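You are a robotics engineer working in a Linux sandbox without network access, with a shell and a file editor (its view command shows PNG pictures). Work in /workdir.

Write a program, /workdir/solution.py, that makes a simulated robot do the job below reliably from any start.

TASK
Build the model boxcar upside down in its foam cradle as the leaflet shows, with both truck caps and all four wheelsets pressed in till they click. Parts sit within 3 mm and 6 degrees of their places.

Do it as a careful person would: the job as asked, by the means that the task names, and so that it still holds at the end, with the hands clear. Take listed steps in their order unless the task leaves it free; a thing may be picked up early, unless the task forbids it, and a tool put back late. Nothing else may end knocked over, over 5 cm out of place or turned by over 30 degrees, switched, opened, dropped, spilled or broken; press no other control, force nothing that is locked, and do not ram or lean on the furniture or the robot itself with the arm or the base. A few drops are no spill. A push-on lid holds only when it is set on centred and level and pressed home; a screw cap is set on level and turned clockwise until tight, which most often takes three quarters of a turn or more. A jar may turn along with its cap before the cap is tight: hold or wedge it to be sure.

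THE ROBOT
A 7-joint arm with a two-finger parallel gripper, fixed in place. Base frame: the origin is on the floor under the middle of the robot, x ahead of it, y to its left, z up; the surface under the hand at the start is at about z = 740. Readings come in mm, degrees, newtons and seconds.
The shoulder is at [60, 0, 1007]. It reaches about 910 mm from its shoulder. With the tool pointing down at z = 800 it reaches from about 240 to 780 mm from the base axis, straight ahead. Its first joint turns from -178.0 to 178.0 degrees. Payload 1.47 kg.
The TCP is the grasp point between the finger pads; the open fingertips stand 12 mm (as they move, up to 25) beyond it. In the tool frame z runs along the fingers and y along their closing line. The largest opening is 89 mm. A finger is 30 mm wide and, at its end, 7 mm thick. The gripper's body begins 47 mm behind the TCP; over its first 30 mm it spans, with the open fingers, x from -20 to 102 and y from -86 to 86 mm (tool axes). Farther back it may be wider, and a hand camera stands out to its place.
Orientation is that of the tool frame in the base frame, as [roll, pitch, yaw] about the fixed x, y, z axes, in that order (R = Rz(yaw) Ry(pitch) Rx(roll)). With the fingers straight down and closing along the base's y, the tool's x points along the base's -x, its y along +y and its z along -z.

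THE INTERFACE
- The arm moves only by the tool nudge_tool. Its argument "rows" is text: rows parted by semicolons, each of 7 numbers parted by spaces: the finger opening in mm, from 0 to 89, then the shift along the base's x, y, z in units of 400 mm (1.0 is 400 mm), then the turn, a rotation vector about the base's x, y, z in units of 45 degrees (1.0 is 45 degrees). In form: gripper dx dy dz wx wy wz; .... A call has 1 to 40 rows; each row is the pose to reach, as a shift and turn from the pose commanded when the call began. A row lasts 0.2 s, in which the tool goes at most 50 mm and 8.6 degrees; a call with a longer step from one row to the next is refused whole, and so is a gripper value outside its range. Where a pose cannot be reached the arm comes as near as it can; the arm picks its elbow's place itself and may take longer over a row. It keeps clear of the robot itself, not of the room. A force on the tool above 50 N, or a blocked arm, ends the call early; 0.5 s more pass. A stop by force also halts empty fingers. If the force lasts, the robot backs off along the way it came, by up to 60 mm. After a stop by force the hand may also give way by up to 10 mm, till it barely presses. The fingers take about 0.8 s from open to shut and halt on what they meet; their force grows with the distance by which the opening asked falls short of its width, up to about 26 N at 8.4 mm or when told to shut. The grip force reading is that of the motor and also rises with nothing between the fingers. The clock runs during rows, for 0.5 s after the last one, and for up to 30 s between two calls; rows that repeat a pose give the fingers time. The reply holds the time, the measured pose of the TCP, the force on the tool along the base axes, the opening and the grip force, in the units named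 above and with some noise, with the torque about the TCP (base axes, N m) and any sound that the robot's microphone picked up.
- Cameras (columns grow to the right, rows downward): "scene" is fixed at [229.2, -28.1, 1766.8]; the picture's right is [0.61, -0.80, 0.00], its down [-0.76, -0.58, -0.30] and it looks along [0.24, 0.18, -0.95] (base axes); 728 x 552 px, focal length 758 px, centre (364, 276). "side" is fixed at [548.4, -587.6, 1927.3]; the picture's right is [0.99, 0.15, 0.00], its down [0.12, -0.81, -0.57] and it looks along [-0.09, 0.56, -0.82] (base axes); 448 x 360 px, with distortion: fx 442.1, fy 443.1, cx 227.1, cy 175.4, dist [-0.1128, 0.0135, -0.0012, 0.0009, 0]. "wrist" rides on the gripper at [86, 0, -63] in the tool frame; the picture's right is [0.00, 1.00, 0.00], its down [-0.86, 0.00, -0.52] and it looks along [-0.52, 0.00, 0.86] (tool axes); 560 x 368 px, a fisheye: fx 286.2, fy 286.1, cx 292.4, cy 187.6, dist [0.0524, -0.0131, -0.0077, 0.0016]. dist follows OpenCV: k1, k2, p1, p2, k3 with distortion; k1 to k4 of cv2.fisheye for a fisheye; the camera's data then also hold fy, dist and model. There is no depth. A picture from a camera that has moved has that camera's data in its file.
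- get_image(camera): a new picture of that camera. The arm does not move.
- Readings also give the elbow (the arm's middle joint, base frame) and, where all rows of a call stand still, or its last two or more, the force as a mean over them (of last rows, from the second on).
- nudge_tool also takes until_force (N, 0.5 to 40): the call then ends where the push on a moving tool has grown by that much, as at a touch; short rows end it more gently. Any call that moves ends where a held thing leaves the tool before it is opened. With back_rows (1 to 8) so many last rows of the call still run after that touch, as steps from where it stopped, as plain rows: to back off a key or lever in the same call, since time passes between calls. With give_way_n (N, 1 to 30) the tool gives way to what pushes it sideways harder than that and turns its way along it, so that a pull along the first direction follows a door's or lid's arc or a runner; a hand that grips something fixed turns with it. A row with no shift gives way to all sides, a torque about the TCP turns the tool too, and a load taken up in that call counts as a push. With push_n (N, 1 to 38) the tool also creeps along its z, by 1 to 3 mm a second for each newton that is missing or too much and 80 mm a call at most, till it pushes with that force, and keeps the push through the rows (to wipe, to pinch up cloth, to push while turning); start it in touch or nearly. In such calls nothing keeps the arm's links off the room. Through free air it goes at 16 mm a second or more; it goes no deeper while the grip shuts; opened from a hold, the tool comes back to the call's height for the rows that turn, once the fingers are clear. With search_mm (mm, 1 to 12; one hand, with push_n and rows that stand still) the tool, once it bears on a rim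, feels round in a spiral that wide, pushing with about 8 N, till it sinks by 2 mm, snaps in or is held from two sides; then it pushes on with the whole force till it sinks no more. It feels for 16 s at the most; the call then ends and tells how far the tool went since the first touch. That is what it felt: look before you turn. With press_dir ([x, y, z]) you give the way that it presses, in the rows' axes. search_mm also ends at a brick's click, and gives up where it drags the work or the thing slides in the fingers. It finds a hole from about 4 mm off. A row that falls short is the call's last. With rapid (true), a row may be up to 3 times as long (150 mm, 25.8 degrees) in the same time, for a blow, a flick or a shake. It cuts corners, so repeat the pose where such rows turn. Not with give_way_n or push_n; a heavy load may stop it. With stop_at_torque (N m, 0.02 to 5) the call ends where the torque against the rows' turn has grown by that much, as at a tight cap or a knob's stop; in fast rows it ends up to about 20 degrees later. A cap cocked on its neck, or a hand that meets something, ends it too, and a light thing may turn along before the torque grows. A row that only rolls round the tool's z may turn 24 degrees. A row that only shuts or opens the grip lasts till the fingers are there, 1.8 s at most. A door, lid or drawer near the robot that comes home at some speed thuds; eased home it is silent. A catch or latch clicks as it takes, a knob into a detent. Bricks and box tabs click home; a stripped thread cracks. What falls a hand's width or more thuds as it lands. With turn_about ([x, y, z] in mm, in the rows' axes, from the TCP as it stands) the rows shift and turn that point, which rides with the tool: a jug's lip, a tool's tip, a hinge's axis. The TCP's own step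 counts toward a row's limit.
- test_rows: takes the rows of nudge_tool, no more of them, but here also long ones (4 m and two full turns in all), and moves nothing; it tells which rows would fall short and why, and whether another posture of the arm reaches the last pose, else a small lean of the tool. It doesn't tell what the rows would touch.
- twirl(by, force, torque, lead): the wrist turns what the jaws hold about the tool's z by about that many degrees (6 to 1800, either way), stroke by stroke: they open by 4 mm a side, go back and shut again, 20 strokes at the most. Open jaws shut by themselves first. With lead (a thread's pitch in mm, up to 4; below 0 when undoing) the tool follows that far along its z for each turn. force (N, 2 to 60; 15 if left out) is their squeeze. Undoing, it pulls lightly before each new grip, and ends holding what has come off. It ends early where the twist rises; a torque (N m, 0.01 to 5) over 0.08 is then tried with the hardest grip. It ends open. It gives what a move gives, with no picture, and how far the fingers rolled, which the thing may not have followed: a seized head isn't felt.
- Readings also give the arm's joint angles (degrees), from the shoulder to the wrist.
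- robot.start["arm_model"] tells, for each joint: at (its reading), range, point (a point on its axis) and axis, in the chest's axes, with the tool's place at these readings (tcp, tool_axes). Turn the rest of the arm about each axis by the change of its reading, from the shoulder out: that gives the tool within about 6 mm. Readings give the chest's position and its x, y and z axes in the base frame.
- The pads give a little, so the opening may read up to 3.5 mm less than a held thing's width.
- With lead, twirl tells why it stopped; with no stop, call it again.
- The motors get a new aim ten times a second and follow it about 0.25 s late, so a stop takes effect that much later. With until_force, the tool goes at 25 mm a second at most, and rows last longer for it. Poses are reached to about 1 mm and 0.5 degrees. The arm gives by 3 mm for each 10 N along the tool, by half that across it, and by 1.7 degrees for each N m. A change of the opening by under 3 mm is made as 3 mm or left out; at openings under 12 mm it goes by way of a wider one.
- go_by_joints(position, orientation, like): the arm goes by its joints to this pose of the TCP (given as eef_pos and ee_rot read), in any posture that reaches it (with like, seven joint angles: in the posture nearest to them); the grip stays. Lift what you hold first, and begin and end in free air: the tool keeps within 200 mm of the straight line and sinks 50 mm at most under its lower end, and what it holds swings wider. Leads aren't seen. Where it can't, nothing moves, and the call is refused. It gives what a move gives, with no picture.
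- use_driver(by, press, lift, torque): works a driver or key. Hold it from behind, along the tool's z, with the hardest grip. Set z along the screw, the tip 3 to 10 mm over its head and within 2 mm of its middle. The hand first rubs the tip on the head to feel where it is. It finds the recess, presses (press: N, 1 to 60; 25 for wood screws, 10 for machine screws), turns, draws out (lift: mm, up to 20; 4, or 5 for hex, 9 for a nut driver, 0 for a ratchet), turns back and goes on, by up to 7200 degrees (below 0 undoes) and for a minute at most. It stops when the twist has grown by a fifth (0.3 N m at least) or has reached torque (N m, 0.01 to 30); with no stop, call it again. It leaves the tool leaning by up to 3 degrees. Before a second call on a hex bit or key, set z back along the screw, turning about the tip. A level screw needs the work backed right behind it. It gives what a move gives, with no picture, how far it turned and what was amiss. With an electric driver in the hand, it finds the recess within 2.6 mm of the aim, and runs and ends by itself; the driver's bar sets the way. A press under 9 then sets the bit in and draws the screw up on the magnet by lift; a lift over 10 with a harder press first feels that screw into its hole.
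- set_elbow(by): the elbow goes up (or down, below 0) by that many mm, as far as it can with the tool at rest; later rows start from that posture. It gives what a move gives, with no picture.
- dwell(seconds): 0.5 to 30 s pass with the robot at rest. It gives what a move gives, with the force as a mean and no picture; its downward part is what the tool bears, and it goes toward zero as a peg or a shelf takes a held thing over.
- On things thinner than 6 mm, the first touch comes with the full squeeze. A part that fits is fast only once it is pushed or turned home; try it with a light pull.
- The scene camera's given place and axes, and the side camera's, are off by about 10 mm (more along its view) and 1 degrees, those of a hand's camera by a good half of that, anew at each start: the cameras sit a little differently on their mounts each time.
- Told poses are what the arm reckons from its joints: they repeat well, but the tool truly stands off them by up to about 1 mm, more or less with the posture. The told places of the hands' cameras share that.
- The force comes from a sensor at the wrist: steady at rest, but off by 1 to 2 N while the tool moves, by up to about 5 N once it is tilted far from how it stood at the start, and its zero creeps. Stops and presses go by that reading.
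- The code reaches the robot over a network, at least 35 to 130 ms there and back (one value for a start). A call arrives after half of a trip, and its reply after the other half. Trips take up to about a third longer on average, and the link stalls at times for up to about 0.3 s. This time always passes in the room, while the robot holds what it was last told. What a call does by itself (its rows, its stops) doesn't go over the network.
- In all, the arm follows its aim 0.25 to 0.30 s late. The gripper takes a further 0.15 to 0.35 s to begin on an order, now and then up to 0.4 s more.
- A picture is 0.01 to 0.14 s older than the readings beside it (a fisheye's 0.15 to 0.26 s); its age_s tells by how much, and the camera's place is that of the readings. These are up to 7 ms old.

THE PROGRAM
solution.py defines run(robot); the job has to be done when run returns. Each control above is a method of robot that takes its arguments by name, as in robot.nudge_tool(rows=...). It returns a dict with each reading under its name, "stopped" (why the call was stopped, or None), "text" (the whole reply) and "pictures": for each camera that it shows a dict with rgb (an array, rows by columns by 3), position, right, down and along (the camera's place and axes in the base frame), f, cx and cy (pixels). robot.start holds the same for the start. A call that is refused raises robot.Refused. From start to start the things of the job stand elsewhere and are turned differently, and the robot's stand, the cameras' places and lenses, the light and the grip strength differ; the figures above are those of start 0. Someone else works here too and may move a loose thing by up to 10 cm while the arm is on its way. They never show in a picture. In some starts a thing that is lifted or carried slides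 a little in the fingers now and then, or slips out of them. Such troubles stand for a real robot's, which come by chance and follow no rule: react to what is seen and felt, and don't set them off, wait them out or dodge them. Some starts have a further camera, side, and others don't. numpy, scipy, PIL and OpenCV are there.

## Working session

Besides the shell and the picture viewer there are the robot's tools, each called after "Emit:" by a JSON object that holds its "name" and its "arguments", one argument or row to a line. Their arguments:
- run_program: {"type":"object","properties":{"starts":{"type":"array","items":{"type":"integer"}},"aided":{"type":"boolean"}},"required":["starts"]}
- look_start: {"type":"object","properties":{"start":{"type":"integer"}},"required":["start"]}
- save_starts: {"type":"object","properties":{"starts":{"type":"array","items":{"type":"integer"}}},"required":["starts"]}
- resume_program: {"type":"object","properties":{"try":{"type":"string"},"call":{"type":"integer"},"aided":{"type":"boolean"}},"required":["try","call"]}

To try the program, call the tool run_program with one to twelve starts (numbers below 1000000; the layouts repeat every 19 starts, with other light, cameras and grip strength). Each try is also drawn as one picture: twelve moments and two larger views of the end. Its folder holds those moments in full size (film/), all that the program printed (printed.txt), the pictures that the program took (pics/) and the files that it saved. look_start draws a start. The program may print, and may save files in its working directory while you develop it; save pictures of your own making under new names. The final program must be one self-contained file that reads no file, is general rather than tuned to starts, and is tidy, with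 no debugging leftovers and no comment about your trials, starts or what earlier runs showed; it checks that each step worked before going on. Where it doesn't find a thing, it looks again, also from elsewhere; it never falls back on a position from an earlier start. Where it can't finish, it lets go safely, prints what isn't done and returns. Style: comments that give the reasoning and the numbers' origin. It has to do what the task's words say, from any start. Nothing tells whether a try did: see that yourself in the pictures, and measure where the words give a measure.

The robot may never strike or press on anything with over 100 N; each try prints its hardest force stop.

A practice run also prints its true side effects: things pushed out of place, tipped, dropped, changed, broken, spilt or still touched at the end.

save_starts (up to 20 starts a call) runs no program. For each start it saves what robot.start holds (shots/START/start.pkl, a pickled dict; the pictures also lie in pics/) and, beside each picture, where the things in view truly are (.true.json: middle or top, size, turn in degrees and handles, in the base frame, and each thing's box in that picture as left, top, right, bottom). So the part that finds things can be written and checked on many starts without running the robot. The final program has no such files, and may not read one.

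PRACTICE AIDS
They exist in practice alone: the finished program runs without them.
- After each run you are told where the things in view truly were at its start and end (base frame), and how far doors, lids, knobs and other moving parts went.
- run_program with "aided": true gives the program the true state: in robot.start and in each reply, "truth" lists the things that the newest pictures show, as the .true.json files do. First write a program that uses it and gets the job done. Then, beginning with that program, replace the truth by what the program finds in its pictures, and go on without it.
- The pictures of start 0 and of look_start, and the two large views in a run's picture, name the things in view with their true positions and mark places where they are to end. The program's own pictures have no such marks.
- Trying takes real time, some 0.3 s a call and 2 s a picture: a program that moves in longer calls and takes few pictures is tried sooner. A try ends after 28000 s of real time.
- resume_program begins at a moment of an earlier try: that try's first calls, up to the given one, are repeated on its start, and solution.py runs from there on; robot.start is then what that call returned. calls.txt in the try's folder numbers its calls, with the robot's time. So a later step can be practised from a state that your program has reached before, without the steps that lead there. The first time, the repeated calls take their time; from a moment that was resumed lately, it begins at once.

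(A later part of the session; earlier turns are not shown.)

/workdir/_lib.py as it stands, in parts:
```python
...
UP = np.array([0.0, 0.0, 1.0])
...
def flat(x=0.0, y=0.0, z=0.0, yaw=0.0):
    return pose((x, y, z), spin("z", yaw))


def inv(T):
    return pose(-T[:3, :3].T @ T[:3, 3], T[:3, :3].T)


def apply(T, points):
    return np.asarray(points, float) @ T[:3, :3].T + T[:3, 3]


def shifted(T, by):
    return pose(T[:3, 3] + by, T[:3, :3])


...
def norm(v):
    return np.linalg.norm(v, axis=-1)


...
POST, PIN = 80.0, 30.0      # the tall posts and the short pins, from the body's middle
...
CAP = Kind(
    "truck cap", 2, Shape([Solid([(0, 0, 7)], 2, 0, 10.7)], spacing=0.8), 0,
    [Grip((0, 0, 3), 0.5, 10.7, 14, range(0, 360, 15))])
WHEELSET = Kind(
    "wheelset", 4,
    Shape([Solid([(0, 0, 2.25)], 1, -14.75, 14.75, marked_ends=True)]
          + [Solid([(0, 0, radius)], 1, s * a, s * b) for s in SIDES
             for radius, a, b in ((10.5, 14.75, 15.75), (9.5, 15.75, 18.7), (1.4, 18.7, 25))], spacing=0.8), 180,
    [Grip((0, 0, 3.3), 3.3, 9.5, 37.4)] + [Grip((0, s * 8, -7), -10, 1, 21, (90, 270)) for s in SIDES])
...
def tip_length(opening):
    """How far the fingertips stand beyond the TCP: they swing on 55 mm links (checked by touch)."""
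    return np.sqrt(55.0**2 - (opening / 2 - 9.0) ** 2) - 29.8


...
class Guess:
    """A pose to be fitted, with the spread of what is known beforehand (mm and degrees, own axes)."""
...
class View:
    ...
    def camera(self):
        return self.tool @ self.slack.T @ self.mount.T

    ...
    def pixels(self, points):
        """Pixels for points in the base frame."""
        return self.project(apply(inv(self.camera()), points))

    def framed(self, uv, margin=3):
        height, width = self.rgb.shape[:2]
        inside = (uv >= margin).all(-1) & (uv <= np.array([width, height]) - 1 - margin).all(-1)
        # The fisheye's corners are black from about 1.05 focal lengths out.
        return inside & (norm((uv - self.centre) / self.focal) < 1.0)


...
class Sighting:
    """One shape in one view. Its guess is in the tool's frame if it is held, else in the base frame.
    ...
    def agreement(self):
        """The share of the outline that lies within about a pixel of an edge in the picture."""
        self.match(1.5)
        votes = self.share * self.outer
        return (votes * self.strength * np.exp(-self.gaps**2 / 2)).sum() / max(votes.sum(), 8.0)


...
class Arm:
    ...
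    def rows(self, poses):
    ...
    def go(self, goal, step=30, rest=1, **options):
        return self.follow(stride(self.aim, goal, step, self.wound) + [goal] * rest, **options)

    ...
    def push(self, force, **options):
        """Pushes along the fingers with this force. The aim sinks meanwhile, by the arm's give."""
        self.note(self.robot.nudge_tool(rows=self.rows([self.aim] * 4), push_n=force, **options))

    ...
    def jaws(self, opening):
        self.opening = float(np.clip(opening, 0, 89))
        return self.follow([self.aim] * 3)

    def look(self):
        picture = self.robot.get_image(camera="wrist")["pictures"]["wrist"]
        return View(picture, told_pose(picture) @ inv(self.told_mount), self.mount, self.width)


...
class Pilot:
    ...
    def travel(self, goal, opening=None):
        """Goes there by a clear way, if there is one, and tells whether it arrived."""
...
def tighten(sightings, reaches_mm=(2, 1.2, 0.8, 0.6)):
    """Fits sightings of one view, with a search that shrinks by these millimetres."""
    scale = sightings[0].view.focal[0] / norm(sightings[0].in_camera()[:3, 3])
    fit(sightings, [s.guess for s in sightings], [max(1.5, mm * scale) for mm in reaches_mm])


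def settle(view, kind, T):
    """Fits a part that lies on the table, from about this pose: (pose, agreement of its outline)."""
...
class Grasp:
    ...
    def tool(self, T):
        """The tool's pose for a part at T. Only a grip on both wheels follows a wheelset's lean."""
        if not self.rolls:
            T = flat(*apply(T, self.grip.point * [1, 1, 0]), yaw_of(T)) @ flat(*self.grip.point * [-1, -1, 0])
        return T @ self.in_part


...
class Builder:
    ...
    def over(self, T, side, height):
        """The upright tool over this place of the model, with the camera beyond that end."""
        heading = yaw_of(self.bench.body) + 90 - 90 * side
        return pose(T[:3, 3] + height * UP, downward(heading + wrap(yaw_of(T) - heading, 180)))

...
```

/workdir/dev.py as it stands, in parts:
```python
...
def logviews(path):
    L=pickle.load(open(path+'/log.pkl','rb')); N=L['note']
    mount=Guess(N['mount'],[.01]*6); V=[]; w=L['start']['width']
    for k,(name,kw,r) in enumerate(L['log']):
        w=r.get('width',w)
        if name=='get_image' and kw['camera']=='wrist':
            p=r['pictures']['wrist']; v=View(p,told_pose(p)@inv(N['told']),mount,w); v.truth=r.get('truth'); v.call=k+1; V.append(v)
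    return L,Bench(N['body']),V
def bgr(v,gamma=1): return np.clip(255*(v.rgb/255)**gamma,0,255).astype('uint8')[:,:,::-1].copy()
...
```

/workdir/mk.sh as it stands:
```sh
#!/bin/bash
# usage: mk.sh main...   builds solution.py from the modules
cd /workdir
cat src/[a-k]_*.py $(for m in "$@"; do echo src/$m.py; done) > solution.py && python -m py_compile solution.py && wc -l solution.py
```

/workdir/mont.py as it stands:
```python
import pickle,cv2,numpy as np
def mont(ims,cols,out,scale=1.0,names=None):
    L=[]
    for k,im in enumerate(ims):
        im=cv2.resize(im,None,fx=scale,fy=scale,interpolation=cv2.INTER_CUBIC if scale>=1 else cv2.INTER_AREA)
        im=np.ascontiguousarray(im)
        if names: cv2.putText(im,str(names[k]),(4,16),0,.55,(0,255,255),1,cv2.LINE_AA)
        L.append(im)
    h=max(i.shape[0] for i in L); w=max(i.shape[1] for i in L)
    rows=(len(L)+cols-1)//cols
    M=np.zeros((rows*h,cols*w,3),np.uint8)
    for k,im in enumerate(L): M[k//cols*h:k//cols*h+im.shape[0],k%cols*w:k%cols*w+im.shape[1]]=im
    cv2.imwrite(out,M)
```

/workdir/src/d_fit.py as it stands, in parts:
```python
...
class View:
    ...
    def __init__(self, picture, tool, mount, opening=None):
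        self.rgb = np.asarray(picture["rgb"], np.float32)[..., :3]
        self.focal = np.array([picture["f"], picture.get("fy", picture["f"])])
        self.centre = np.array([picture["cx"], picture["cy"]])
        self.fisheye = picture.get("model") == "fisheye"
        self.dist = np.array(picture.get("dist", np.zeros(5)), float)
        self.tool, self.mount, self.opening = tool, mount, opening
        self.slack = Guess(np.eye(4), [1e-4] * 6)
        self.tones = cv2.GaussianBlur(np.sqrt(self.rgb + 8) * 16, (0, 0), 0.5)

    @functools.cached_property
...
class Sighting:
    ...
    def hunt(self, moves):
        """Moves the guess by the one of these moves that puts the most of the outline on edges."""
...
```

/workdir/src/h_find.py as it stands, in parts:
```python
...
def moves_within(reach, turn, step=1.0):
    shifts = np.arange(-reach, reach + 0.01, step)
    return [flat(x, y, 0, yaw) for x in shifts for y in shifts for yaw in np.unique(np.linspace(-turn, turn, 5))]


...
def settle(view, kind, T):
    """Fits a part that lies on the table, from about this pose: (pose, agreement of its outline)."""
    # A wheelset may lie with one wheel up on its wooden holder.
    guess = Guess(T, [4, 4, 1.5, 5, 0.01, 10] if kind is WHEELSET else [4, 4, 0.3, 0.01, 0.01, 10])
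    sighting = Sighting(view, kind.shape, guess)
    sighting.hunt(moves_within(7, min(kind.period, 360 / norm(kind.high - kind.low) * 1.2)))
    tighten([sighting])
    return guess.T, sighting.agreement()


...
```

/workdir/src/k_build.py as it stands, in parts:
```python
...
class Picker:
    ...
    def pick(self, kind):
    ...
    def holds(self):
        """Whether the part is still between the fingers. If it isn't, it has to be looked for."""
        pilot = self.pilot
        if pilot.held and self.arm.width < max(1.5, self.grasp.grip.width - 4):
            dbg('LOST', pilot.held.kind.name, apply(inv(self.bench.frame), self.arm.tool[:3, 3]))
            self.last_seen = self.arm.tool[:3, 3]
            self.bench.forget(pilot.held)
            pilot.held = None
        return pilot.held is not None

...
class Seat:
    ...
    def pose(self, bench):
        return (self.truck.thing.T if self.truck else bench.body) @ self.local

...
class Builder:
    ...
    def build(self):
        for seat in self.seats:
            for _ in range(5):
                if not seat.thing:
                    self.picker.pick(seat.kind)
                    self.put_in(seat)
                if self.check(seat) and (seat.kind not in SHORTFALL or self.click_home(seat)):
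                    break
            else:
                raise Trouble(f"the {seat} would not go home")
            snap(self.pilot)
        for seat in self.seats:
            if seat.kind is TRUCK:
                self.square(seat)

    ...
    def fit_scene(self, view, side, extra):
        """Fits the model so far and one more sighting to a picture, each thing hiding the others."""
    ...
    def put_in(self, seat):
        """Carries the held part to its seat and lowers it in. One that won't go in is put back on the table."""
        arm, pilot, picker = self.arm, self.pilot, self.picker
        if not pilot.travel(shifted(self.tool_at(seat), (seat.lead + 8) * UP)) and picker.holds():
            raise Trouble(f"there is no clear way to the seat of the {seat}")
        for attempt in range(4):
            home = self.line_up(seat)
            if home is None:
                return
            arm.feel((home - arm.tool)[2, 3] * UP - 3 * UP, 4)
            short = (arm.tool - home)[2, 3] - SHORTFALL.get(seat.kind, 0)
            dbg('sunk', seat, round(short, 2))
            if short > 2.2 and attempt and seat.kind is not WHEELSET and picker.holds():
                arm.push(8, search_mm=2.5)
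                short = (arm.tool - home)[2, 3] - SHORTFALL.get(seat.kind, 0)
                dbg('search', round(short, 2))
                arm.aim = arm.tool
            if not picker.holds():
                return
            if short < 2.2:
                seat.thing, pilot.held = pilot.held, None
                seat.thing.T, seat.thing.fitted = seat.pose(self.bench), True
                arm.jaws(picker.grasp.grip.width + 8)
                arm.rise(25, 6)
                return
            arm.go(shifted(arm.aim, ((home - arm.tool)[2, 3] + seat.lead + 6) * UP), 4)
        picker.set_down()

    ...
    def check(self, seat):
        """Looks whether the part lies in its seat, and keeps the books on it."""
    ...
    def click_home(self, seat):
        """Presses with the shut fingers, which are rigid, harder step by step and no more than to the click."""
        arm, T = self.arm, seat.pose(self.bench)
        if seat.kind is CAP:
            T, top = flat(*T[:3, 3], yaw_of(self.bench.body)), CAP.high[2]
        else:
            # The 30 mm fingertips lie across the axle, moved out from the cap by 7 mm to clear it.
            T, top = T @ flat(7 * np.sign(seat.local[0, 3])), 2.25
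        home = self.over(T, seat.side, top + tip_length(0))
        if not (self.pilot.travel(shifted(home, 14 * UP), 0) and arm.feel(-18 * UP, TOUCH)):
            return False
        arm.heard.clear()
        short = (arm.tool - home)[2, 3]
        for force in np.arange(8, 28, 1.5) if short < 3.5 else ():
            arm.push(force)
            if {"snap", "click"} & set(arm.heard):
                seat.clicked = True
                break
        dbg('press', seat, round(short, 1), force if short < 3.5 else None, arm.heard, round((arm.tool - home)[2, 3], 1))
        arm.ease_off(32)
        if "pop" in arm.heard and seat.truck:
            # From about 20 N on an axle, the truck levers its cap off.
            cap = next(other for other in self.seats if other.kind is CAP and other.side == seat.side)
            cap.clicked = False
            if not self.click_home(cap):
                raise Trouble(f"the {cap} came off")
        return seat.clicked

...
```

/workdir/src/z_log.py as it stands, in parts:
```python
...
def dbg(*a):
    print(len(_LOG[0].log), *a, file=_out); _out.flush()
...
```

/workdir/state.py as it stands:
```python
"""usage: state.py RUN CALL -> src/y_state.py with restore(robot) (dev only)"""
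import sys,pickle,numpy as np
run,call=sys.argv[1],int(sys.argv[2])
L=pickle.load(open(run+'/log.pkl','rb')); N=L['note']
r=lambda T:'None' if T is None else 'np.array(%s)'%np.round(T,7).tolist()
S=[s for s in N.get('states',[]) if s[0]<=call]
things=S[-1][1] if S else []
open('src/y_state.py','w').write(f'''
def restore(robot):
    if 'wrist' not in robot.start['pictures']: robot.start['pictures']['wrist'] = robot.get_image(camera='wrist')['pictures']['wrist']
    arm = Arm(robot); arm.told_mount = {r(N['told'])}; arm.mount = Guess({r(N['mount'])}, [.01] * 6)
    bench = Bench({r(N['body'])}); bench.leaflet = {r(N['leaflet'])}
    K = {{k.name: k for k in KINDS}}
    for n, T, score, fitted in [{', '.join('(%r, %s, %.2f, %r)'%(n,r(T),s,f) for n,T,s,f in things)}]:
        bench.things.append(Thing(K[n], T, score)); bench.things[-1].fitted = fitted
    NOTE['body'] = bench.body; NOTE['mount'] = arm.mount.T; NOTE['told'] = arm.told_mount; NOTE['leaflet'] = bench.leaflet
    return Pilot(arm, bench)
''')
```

View /workdir/v/a.png

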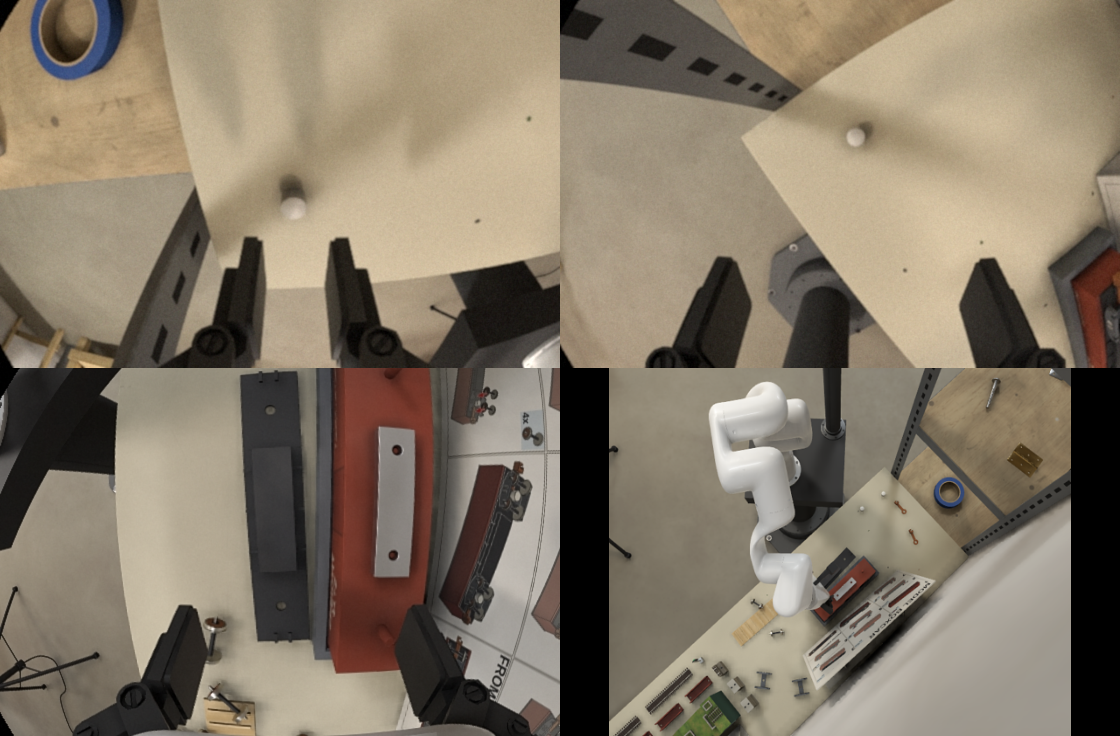

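```bash
cd /workdir && sed -n 150,161p runs/012_start53/dev.txt | cut -c1-200; cat > v/a.py <<'E'
import sys; sys.path.insert(0,'/workdir')
from dev import *
L,b,V=logviews('runs/012_start53')
for k,(n,kw,r) in enumerate(L['log']):
    if 386<=k+1<=404 or 424<=k+1<=454:
        if n=='nudge_tool': print(k+1,{a:c for a,c in kw.items() if a!='rows'},np.array(r['eef_pos']),np.array(r['contact_force']),r['width'],str(r['stopped'])[:30],r.get('heard'))
ims=[bgr(v)[120:330,160:420] for v in V if v.call in (397,434,457)]
L,b,V=logviews('runs/012_start43')
v=[v for v in V if v.call==258][0]
ims.append(bgr(v)[120:330,160:420])
mont(ims,2,'v/a.png',2.2)
E
python v/a.py; tail -5 runs/012_start53/printed.txt
```

```text
413 shut 13.7 14
418 measure slack [ 1.14  0.3   0.05 -0.06] body 0.93 truck [(-0.5, 0.77)] hand [-1.09 -0.08 -0.17  0.02  0.12  0.6 ] 0.86
418 off [-0.29 -0.86 14.86 -0.08 -0.13 -0.08]
421 measure slack [ 1.22  0.19  0.04 -0.09] body 0.75 truck [(-0.2, 0.78)] hand [-0.97 -0.01  0.02 -0.    0.36 -0.6 ] 0.86
421 off [0.   0.58 9.25 0.1  0.56 0.45]
424 measure slack [ 1.12  0.16  0.08 -0.03] body 0.89 truck [(-0.4, 0.77)] hand [-0.74  0.11  0.23 -0.    0.37  0.6 ] 0.84
424 off [-0.61  0.19 10.62 -0.07  0.12 -0.11]
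427 measure slack [ 1.21  0.45  0.14 -0.03] body 0.83 truck [(-0.3, 0.77)] hand [-0.99  0.09 -0.02  0.01  0.4   0.6 ] 0.81
427 off [ 0.54 -0.02  9.31 -0.09  0.16 -0.1 ]
428 sunk truck cap at the right end -0.09
434 check truck cap at the right end slack [ 1.08  0.22  0.04 -0.14] body 0.91 truck [(-0.0, 0.77)] [ 0.07  0.27  1.23 -0.02  0.28 -0.  ] 0.92
452 press truck cap at the right end 1.8 27.5 [] 1.3
386 {} [539.7 169.5 853.4] [ 0.1 -0.1 -0.1] 14.1 None None
388 {} [540.  169.6 853.3] [-0.1 -0.1 -0.1] 14.1 None None
389 {} [540.1 169.6 853.6] [-0.1 -0.1 -0.2] 14.1 None None
391 {'until_force': 4} [540.7 169.5 845.2] [-0.2 -0.1  0.8] 14.1 stopped in row 14: the force o None
392 {} [539.6 169.3 845. ] [-0.2  0.1  0.1] 22.0 None None
393 {} [539.6 169.3 869.8] [-0.3  0.  -0.1] 22.0 None None
395 {} [540.2 169.4 880.4] [-0.2  0.   0.1] 22.0 None None
396 {} [540.5 168.8 880.3] [-0.1  0.1 -0.1] 70.3 None None
399 {} [540.5 168.8 880.3] [-0.2  0.   0. ] 0.0 None None
400 {} [540.9 169.  864.7] [-0.2 -0.1  0. ] 0.0 None None
401 {'until_force': 2.0} [540.9 169.  852.9] [-0.1  0.   0.5] 0.0 stopped in row 15: the force o None
402 {'push_n': np.float64(8.0)} [541.9 169.5 852.3] [-2.4 -0.8  8.3] 0.0 None None
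403 {'push_n': np.float64(9.5)} [541.8 169.1 851.4] [-3.1 -1.2  8.7] 0.0 None snap
404 {} [541.  169.1 879.1] [-0.3 -0.1 -0.1] 0.0 None None
425 {} [540.3   6.2 852.9] [0.1 0.2 0.1] 13.7 None None
426 {} [540.3   6.2 853.2] [-0.1  0.3  0. ] 13.7 None None
428 {'until_force': 4} [540.6   5.6 845. ] [-0.3 -0.1  0.9] 13.7 stopped in row 11: the force o None
429 {} [540.6   5.7 845. ] [-0.1  0.1  0.1] 22.0 None snap
430 {} [539.9   5.9 869.9] [-0.2 -0.1  0. ] 22.0 None None
432 {} [539.6  10.  880.5] [-0.1 -0.1 -0.2] 22.0 None None
433 {} [539.7   9.8 880.4] [-0.1  0.   0.1] 70.3 None None
436 {} [539.7   9.8 880.4] [0.  0.1 0. ] 0.0 None None
437 {} [539.6   9.6 864.5] [-0.4  0.3  0.1] 0.0 None None
438 {'until_force': 2.0} [540.   10.3 852.8] [0.  0.2 0.6] 0.0 stopped in row 14: the force o None
439 {'push_n': np.float64(8.0)} [540.3  10.2 852.6] [-3.8  0.2  8.8] 0.0 None None
440 {'push_n': np.float64(9.5)} [540.4  10.2 852.6] [-3.3  0.6 10. ] 0.0 None None
441 {'push_n': np.float64(11.0)} [540.7   9.8 852.6] [-3.8  0.7 12. ] 0.0 None None
442 {'push_n': np.float64(12.5)} [540.9   9.7 852.6] [-4.8  0.6 14.1] 0.0 None None
443 {'push_n': np.float64(14.0)} [540.9   9.7 852.5] [-4.8  0.7 14.2] 0.0 None None
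444 {'push_n': np.float64(15.5)} [541.    9.7 852.5] [-6.1  0.8 16.2] 0.0 None None
445 {'push_n': np.float64(17.0)} [541.    9.7 852.5] [-7.1  0.8 18.6] 0.0 None None
446 {'push_n': np.float64(18.5)} [541.    9.7 852.5] [-7.2  1.  18.6] 0.0 None None
447 {'push_n': np.float64(20.0)} [541.1   9.6 852.4] [-8.4  0.8 20.7] 0.0 None None
448 {'push_n': np.float64(21.5)} [541.2   9.6 852.4] [-9.4  0.9 22.6] 0.0 None None
449 {'push_n': np.float64(23.0)} [541.2   9.6 852.4] [-9.5  0.8 22.7] 0.0 None None
450 {'push_n': np.float64(24.5)} [541.2   9.7 852.4] [-9.6 -0.3 24.6] 0.0 None None
451 {'push_n': np.float64(26.0)} [541.2   9.7 852.3] [-10.5  -0.4  26.8] 0.0 None None
452 {'push_n': np.float64(27.5)} [541.1   9.8 852.3] [-11.6  -0.3  28.8] 0.0 None None
453 {} [540.   10.1 870.9] [ 0.1  0.1 -0.2] 0.0 None None
TROUBLE the truck cap at the right end would not go home 5
cpu 92 calls 545 pics 83
```

View /workdir/v/a.png

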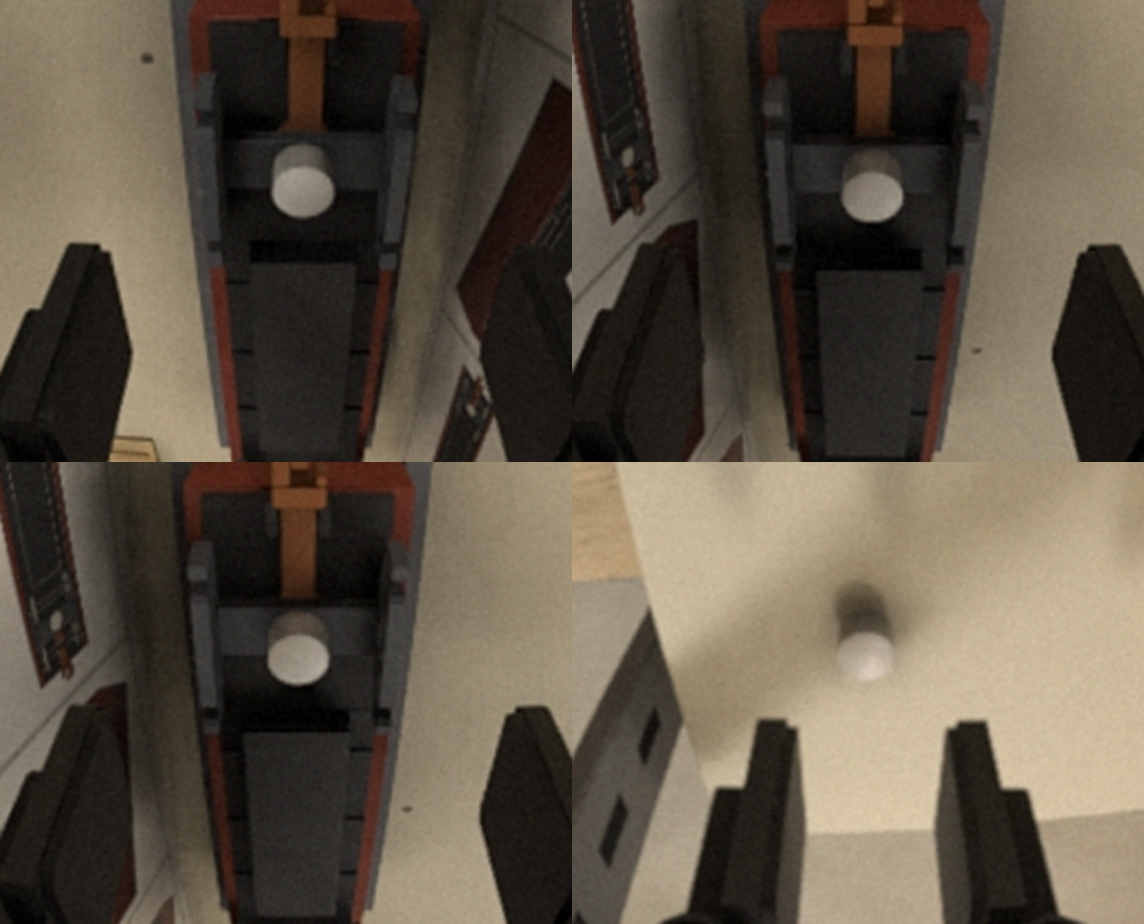

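```bash
cd /workdir && cp solution.py v/solution_012.py && cat > solution.py <<'E'
def run(robot):
    for cam in ('wrist','scene'):
        r=robot.get_image(camera=cam)
        t=r['truth']
        for x in (t['things'] if isinstance(t,dict) else t):
            if x['name'] in ('truck cap','truck frame','knuckle coupler','underframe','steel weight') or 'body' in x['name']:
                print(cam,{k:v for k,v in x.items() if k not in ('box',)})
        break
    print([k for k in r])
E
tail -3 runs/012_start53/calls.txt
```

```text
543 960.3 s nudge_tool
544 961.9 s nudge_tool
545 964.6 s nudge_tool
```

Emit:
{"name": "resume_program", "arguments": {
  "try": "012_start53",
  "call": 433,
  "aided": true
}}

```text
start 53: the program ran to its end; ended at 796 s after 1 calls; force stops 0; side effects: none; picture: runs/013_start53/film.png
truly, at the start (base frame, mm): steel weight middle [570.0, 407.0, 744.0], turned 17.0 degrees; underframe middle [425.0, 79.0, 746.0], turned -77.0 degrees; knuckle coupler middle [378.0, 410.0, 745.0], turned -1.0 degrees; truck frame middle [651.0, -243.0, 748.0], turned -1.0 degrees; knuckle coupler middle [385.0, 333.0, 745.0], turned 139.0 degrees; truck frame middle [601.0, -155.0, 748.0], turned 155.0 degrees; truck cap middle [459.0, 444.0, 745.0], turned 33.0 degrees; wheelset middle [506.0, -227.0, 750.0], turned 88.0 degrees; wheelset middle [378.0, -111.0, 750.0], turned -163.0 degrees; truck cap middle [401.0, 267.0, 745.0], turned 133.0 degrees; wheelset middle [512.0, -137.0, 750.0], turned 66.0 degrees; wheelset middle [392.0, -241.0, 750.0], turned -147.0 degrees; coach bolt middle [455.0, 713.0, 1109.0], turned -63.0 degrees; hinge middle [645.0, 635.0, 1101.0], turned -82.0 degrees
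truly, at the end (base frame, mm): steel weight middle [540.0, 90.0, 808.0], turned 90.0 degrees; underframe middle [541.0, 90.0, 810.0], turned -90.0 degrees; knuckle coupler middle [541.0, -8.0, 813.0], turned -90.0 degrees; truck frame middle [540.0, 170.0, 819.0], turned -91.0 degrees; knuckle coupler middle [541.0, 189.0, 813.0], turned 89.0 degrees; truck frame middle [541.0, 10.0, 819.0], turned 90.0 degrees; truck cap middle [541.0, 10.0, 823.0], turned 34.0 degrees; wheelset middle [506.0, -227.0, 750.0], turned 88.0 degrees; wheelset middle [378.0, -111.0, 750.0], turned -163.0 degrees; truck cap middle [541.0, 170.0, 822.0], turned 173.0 degrees; wheelset middle [512.0, -137.0, 750.0], turned 66.0 degrees; wheelset middle [392.0, -241.0, 750.0], turned -147.0 degrees; boxcar body middle [540.0, 90.0, 785.0], turned -90.0 degrees; boxcar leaflet middle [670.0, 120.0, 885.0], turned -90.0 degrees; wheelset holder middle [430.0, -160.0, 743.0], turned -90.0 degrees; medium stone pier middle [520.0, -355.0, 782.0], turned -90.0 degrees
wrist {'name': 'steel weight', 'centre': [540.0, 90.0, 808.0], 'size': [86.0, 22.0, 9.0], 'yaw': 90.0, 'tilt': 0, 'foot_top_z': [804.0, 813.0]}
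wrist {'name': 'underframe', 'centre': [541.0, 90.0, 810.0], 'size': [226.0, 46.0, 13.0], 'yaw': -90.0, 'tilt': 0, 'foot_top_z': [804.0, 817.0]}
wrist {'name': 'knuckle coupler', 'centre': [541.0, -8.0, 813.0], 'size': [54.0, 17.0, 11.0], 'yaw': -90.0, 'tilt': 0, 'foot_top_z': [807.0, 818.0]}
wrist {'name': 'truck frame', 'centre': [540.0, 170.0, 819.0], 'size': [50.0, 48.0, 16.0], 'yaw': -91.0, 'tilt': 0, 'foot_top_z': [811.0, 827.0]}
wrist {'name': 'knuckle coupler', 'centre': [541.0, 189.0, 813.0], 'size': [54.0, 17.0, 11.0], 'yaw': 89.0, 'tilt': 0, 'foot_top_z': [807.0, 818.0]}
wrist {'name': 'truck frame', 'centre': [541.0, 10.0, 819.0], 'size': [50.0, 48.0, 16.0], 'yaw': 90.0, 'tilt': 0, 'foot_top_z': [811.0, 827.0]}
wrist {'name': 'truck cap', 'centre': [541.0, 10.0, 823.0], 'size': [14.0, 14.0, 11.0], 'yaw': 34.0, 'tilt': 0, 'foot_top_z': [818.0, 829.0]}
wrist {'name': 'truck cap', 'centre': [541.0, 170.0, 822.0], 'size': [14.0, 14.0, 11.0], 'yaw': 173.0, 'tilt': 0, 'foot_top_z': [816.0, 827.0]}
wrist {'name': 'boxcar body', 'centre': [540.0, 90.0, 785.0], 'size': [228.0, 56.0, 75.0], 'yaw': -90.0, 'tilt': 0, 'foot_top_z': [748.0, 823.0]}
['stopped', 'text', 'taken', 'truth', 'pictures']
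```

```bash
cd /workdir && python state.py runs/012_start53 433 && cat > src/y6.py <<'E'
def run(robot):
    pilot = restore(robot); arm = pilot.arm; b = Builder(pilot)
    T = pilot.bench.body @ flat(POST, 0, 13.5)
    goal = b.over(T, 1, 3 + tip_length(14))
    arm.jaws(24); arm.go(goal, 6); arm.jaws(0)
    print(arm.tool[:3, 3], arm.width)
    for k in range(12):
        r = robot.nudge_tool(rows=arm.rows([shifted(arm.aim, 0.6 * UP)] * 3)); arm.aim = shifted(arm.aim, 0.6 * UP)
        print(r['eef_pos'], r['contact_force'], r['width'], r.get('heard'))
E
./mk.sh y_state y6 z_log
```

```text
1769 solution.py
```

Emit:
{"name": "resume_program", "arguments": {
  "try": "012_start53",
  "call": 433
}}

```text
start 53: the program ran to its end; ended at 817 s after 16 calls; force stops 0; side effects: bx cap0 is still touched; picture: runs/014_start53/film.png
truly, at the start (base frame, mm): steel weight middle [570.0, 407.0, 744.0], turned 17.0 degrees; underframe middle [425.0, 79.0, 746.0], turned -77.0 degrees; knuckle coupler middle [378.0, 410.0, 745.0], turned -1.0 degrees; truck frame middle [651.0, -243.0, 748.0], turned -1.0 degrees; knuckle coupler middle [385.0, 333.0, 745.0], turned 139.0 degrees; truck frame middle [601.0, -155.0, 748.0], turned 155.0 degrees; truck cap middle [459.0, 444.0, 745.0], turned 33.0 degrees; wheelset middle [506.0, -227.0, 750.0], turned 88.0 degrees; wheelset middle [378.0, -111.0, 750.0], turned -163.0 degrees; truck cap middle [401.0, 267.0, 745.0], turned 133.0 degrees; wheelset middle [512.0, -137.0, 750.0], turned 66.0 degrees; wheelset middle [392.0, -241.0, 750.0], turned -147.0 degrees; coach bolt middle [455.0, 713.0, 1109.0], turned -63.0 degrees; hinge middle [645.0, 635.0, 1101.0], turned -82.0 degrees
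truly, at the end (base frame, mm): underframe middle [541.0, 91.0, 814.0], turned -90.0 degrees; knuckle coupler middle [540.0, -8.0, 819.0], turned -90.0 degrees; truck frame middle [540.0, 171.0, 820.0], turned -90.0 degrees; knuckle coupler middle [541.0, 189.0, 813.0], turned 90.0 degrees; truck frame middle [541.0, 11.0, 825.0], turned 90.0 degrees; truck cap middle [541.0, 11.0, 829.0], turned 34.0 degrees; wheelset middle [506.0, -227.0, 750.0], turned 88.0 degrees; wheelset middle [378.0, -111.0, 750.0], turned -163.0 degrees; truck cap middle [541.0, 171.0, 823.0], turned 173.0 degrees; wheelset middle [512.0, -137.0, 750.0], turned 66.0 degrees; wheelset middle [392.0, -241.0, 750.0], turned -147.0 degrees; boxcar body middle [540.0, 90.0, 789.0], turned -90.0 degrees; boxcar leaflet middle [670.0, 120.0, 885.0], turned -90.0 degrees; wheelset holder middle [430.0, -160.0, 743.0], turned -90.0 degrees; medium stone pier middle [520.0, -355.0, 782.0], turned -90.0 degrees; tall stone pier middle [590.0, -355.0, 790.0], turned -90.0 degrees
[540.8   9.6 845.7] 13.7
[540.8, 9.6, 845.7] [-1.1, 0.2, -0.1] 13.7 None
[540.7, 9.6, 845.9] [-0.4, 0.3, -2.2] 13.7 None
[540.7, 9.7, 846.1] [-0.3, 0.5, -2.4] 13.7 None
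[540.8, 9.9, 847.5] [-0.3, 1.0, -2.9] 13.7 None
[540.8, 9.8, 847.5] [-0.2, 1.0, -2.6] 13.7 None
[540.5, 9.8, 848.8] [-0.6, 0.9, -2.9] 13.7 None
[540.4, 9.8, 848.7] [-0.3, 0.7, -3.0] 13.7 None
[540.7, 10.4, 849.7] [-0.3, 0.7, -3.0] 13.7 None
[540.6, 10.3, 849.6] [-0.1, 0.7, -3.2] 13.7 None
[540.6, 10.1, 850.6] [-0.6, 0.6, -3.1] 13.7 None
[540.6, 10.1, 850.6] [-0.2, 0.7, -3.0] 13.7 None
[540.4, 10.5, 851.4] [0.0, 1.0, -3.9] 13.7 None
cpu 0 calls 16 pics 1
```

```bash
cd /workdir && cat > v/a.py <<'E'
import sys; sys.path.insert(0,'/workdir')
from dev import *
import glob
for run in sorted(glob.glob('runs/007_*'))[:10]+sorted(glob.glob('runs/012_*')):
    L,b,V=logviews(run); v=V[4]
    x=v.rgb; s=np.sqrt(x+8)*16; d=s-cv2.GaussianBlur(s,(0,0),2)
    g=cv2.GaussianBlur(s,(0,0),3); flatm=(norm(cv2.Sobel(g,-1,1,0))+norm(cv2.Sobel(g,-1,0,1))<8)&(x[...,1]>90)
    D=d[flatm]; B=np.array([[1,1,1]/np.sqrt(3),[1,-1,0]/np.sqrt(2),[-1,-1,2]/np.sqrt(6)])
    print(run, (1.48*np.median(abs(D@B.T),0)).round(2), np.median(x[flatm],0))
E
python v/a.py
```

```text
runs/007_start20 [1.37 0.38 0.42] [146. 132. 108.]
runs/007_start21 [1.69 0.46 0.5 ] [134. 124. 104.]
runs/007_start22 [0.7  0.25 0.26] [144. 141. 126.]
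runs/007_start24 [1.75 0.49 0.51] [141. 137. 123.]Traceback (most recent call last):
  File "/workdir/v/a.py", line 5, in <module>
    L,b,V=logviews(run); v=V[4]
          ~~~~~~~~^^^^^
  File "/workdir/dev.py", line 71, in logviews
    mount=Guess(N['mount'],[.01]*6); V=[]; w=L['start']['width']
                ~^^^^^^^^^
KeyError: 'mount'
```

```bash
cd /workdir && cat > v/a.py <<'E'
import sys; sys.path.insert(0,'/workdir')
from dev import *
import _lib
caps={'43':[(405,430)]}
def boost(v,k):
    s=np.sqrt(v.rgb+8)*16; m=s.mean(-1,keepdims=True)
    v.tones=cv2.GaussianBlur(m+k*(s-m),(0,0),.5); v.__dict__.pop('tensor',None)
for run in ['runs/012_start43','runs/012_start53','runs/012_start38']:
    L,b,V=logviews(run); b.leaflet=L['note']['leaflet']
    C=[T for n,T,s,f in L['note']['states'][0][1] if n=='truck cap']
    for T in C:
      n=0
      for v in V:
        d=norm(v.camera()[:3,3]-T[:3,3])
        if d<330 and v.framed(v.pixels(T[:3,3]),15) and apply(inv(v.camera()),T[:3,3])[2]>50:
            out=[]
            for k in (1,2.5):
                boost(v,k)
                T1,a1=settle(v,CAP,T)
                g=Guess(T,[4,4,.3,.01,.01,10]); s=Sighting(v,CAP.shape,g); tighten([s])
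                out+=[(T1-T)[:2,3].round(1),round(a1,2),(g.T-T)[:2,3].round(1),round(s.agreement(),2),'|']
            if out[3]>.3 or out[8]>.3:
                print(run[-2:],v.call,int(d),*out); n+=1
            if n>=4: break
E
python v/a.py
```

```text
43 22 270 [-0.2 -0.1] 0.97 [-0.2 -0.1] 0.97 | [-0.2 -0.1] 0.97 [-0.2 -0.1] 0.97 |
43 226 159 [ 0.1 -0.6] 0.7 [ 0.1 -0.6] 0.7 | [ 0.1 -0.6] 0.76 [ 0.1 -0.6] 0.75 |
43 22 278 [-0.3 -0.1] 0.74 [-0.3 -0.1] 0.74 | [-0.3 -0.1] 0.74 [-0.3 -0.1] 0.74 |
43 39 261 [-1.6  1.9] 0.8 [-1.6  1.9] 0.8 | [-1.6  1.9] 0.86 [-1.6  1.8] 0.86 |
43 226 152 [-0.  -0.3] 0.66 [-0.  -0.3] 0.66 | [-0.  -0.3] 0.68 [-0.  -0.3] 0.68 |
43 258 159 [6.8 0.3] 0.39 [-0.1  0.3] 0.65 | [6.8 0.5] 0.4 [-0.2  0.3] 0.71 |
53 22 290 [-0.2  0.3] 0.81 [-0.2  0.3] 0.81 | [-0.2  0.2] 0.86 [-0.2  0.2] 0.86 |
53 25 284 [0.  0.2] 0.9 [0.  0.2] 0.9 | [0.  0.2] 0.9 [0.  0.2] 0.9 |
53 168 204 [-0.6 -1. ] 0.78 [-0.6 -1. ] 0.77 | [-0.6 -1. ] 0.83 [-0.6 -1. ] 0.83 |
53 178 229 [ 0.3 -0.5] 0.87 [ 0.3 -0.5] 0.87 | [ 0.3 -0.5] 0.88 [ 0.3 -0.5] 0.88 |
53 19 299 [-0.2 -0.2] 0.9 [-0.2 -0.2] 0.9 | [-0.2 -0.2] 0.91 [-0.2 -0.2] 0.91 |
53 22 281 [ 0.  -0.2] 0.82 [ 0.  -0.2] 0.82 | [ 0.  -0.2] 0.83 [ 0.  -0.2] 0.83 |
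53 188 198 [ 0.7 -0. ] 0.83 [ 0.7 -0. ] 0.83 | [ 0.8 -0. ] 0.87 [ 0.7 -0. ] 0.87 |
53 286 184 [ 0.2 -0.8] 0.9 [ 0.2 -0.8] 0.9 | [ 0.2 -0.8] 0.9 [ 0.2 -0.8] 0.9 |
38 20 270 [ 0.2 -0.2] 0.97 [ 0.2 -0.2] 0.97 | [ 0.2 -0.2] 0.97 [ 0.2 -0.2] 0.97 |
38 218 168 [ 1.7 -0.2] 0.77 [ 1.7 -0.2] 0.78 | [ 1.7 -0.2] 0.8 [ 1.7 -0.2] 0.8 |
38 8 271 [0.  0.2] 0.87 [0.1 0.2] 0.87 | [0.  0.2] 0.88 [0.  0.2] 0.88 |
38 11 271 [-0.8 -1. ] 0.72 [-0.1 -0.2] 0.89 | [-3.4 -0.2] 0.62 [-0.1 -0.2] 0.9 |
38 27 279 [-0.1 -0.2] 0.81 [-0.1 -0.2] 0.81 | [-0.1 -0.2] 0.83 [-0.1 -0.2] 0.83 |
38 31 328 [-0.2  0.1] 0.84 [-0.2  0.1] 0.84 | [-0.2  0.1] 0.85 [-0.2  0.1] 0.85 |
```

```bash
cd /workdir && python - <<'E'
import re
def sub(f,a,b):
    s=open(f).read(); assert s.count(a)==1,(f,a,s.count(a)); open(f,'w').write(s.replace(a,b))
sub('src/d_fit.py','''        self.tones = cv2.GaussianBlur(np.sqrt(self.rgb + 8) * 16, (0, 0), 0.5)
''','''        # The root evens out the grain. Differences of hue count double: they have a third of the grain.
        tones = cv2.GaussianBlur(np.sqrt(self.rgb + 8) * 16, (0, 0), 0.5)
        self.tones = 2 * tones - tones.mean(-1, keepdims=True)
''')
sub('src/h_find.py','''    guess = Guess(T, [4, 4, 1.5, 5, 0.01, 10] if kind is WHEELSET else [4, 4, 0.3, 0.01, 0.01, 10])
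    sighting = Sighting(view, kind.shape, guess)
    sighting.hunt(moves_within(7, min(kind.period, 360 / norm(kind.high - kind.low) * 1.2)))
    tighten([sighting])
    return guess.T, sighting.agreement()
''','''    spread, results = [4, 4, 1.5, 5, 0.01, 10] if kind is WHEELSET else [4, 4, 0.3, 0.01, 0.01, 10], []
    # The wider hunt may fasten on the part's shadow, so a narrow one is tried as well.
    for reach in (2, 7):
        sighting = Sighting(view, kind.shape, Guess(T, spread))
        sighting.hunt(moves_within(reach, min(kind.period, 360 / norm(kind.high - kind.low) * 1.2)))
        tighten([sighting])
        results.append((sighting.guess.T, sighting.agreement()))
        if results[-1][1] > 0.8:
            break
    return max(results, key=lambda result: result[1])
''')
sub('src/k_build.py','''                    self.picker.pick(seat.kind)
                    self.put_in(seat)
''','''                    self.picker.pick(seat.kind)
                    self.arm.heard.clear()
                    self.put_in(seat)
''')
sub('src/k_build.py','''        arm.heard.clear()
        short = (arm.tool - home)[2, 3]
        for force in np.arange(8, 28, 1.5) if short < 3.5 else ():
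            arm.push(force)
            if {"snap", "click"} & set(arm.heard):
                seat.clicked = True
                break
''','''        short = (arm.tool - home)[2, 3]
        for force in np.arange(8, 28, 1.5) if short < 3.5 else ():
            arm.push(force)
            if {"snap", "click"} & set(arm.heard):
                seat.clicked = True
                break
''')
sub('src/k_build.py','''            cap.clicked = False
''','''            cap.clicked = False
            arm.heard.clear()
''')
sub('src/k_build.py','''            self.check(seat)
            if abs''','''            self.pilot.travel(self.over(seat.pose(self.bench), seat.side, 65), 70)
            self.fit_scene(arm.look(), seat.side, [])
            dbg('final', self.dev)
            if abs''')
sub('src/k_build.py','''            self.last_seen = self.arm.tool[:3, 3]
''','''            self.last_seen = self.arm.tool[:3, 3]
            print('LOST', pilot.held.kind.name, len(self.arm.robot.log), apply(inv(self.bench.frame), self.arm.tool[:3, 3]))
''')
E
./mk.sh y5 z_log
```

```text
1774 solution.py
```

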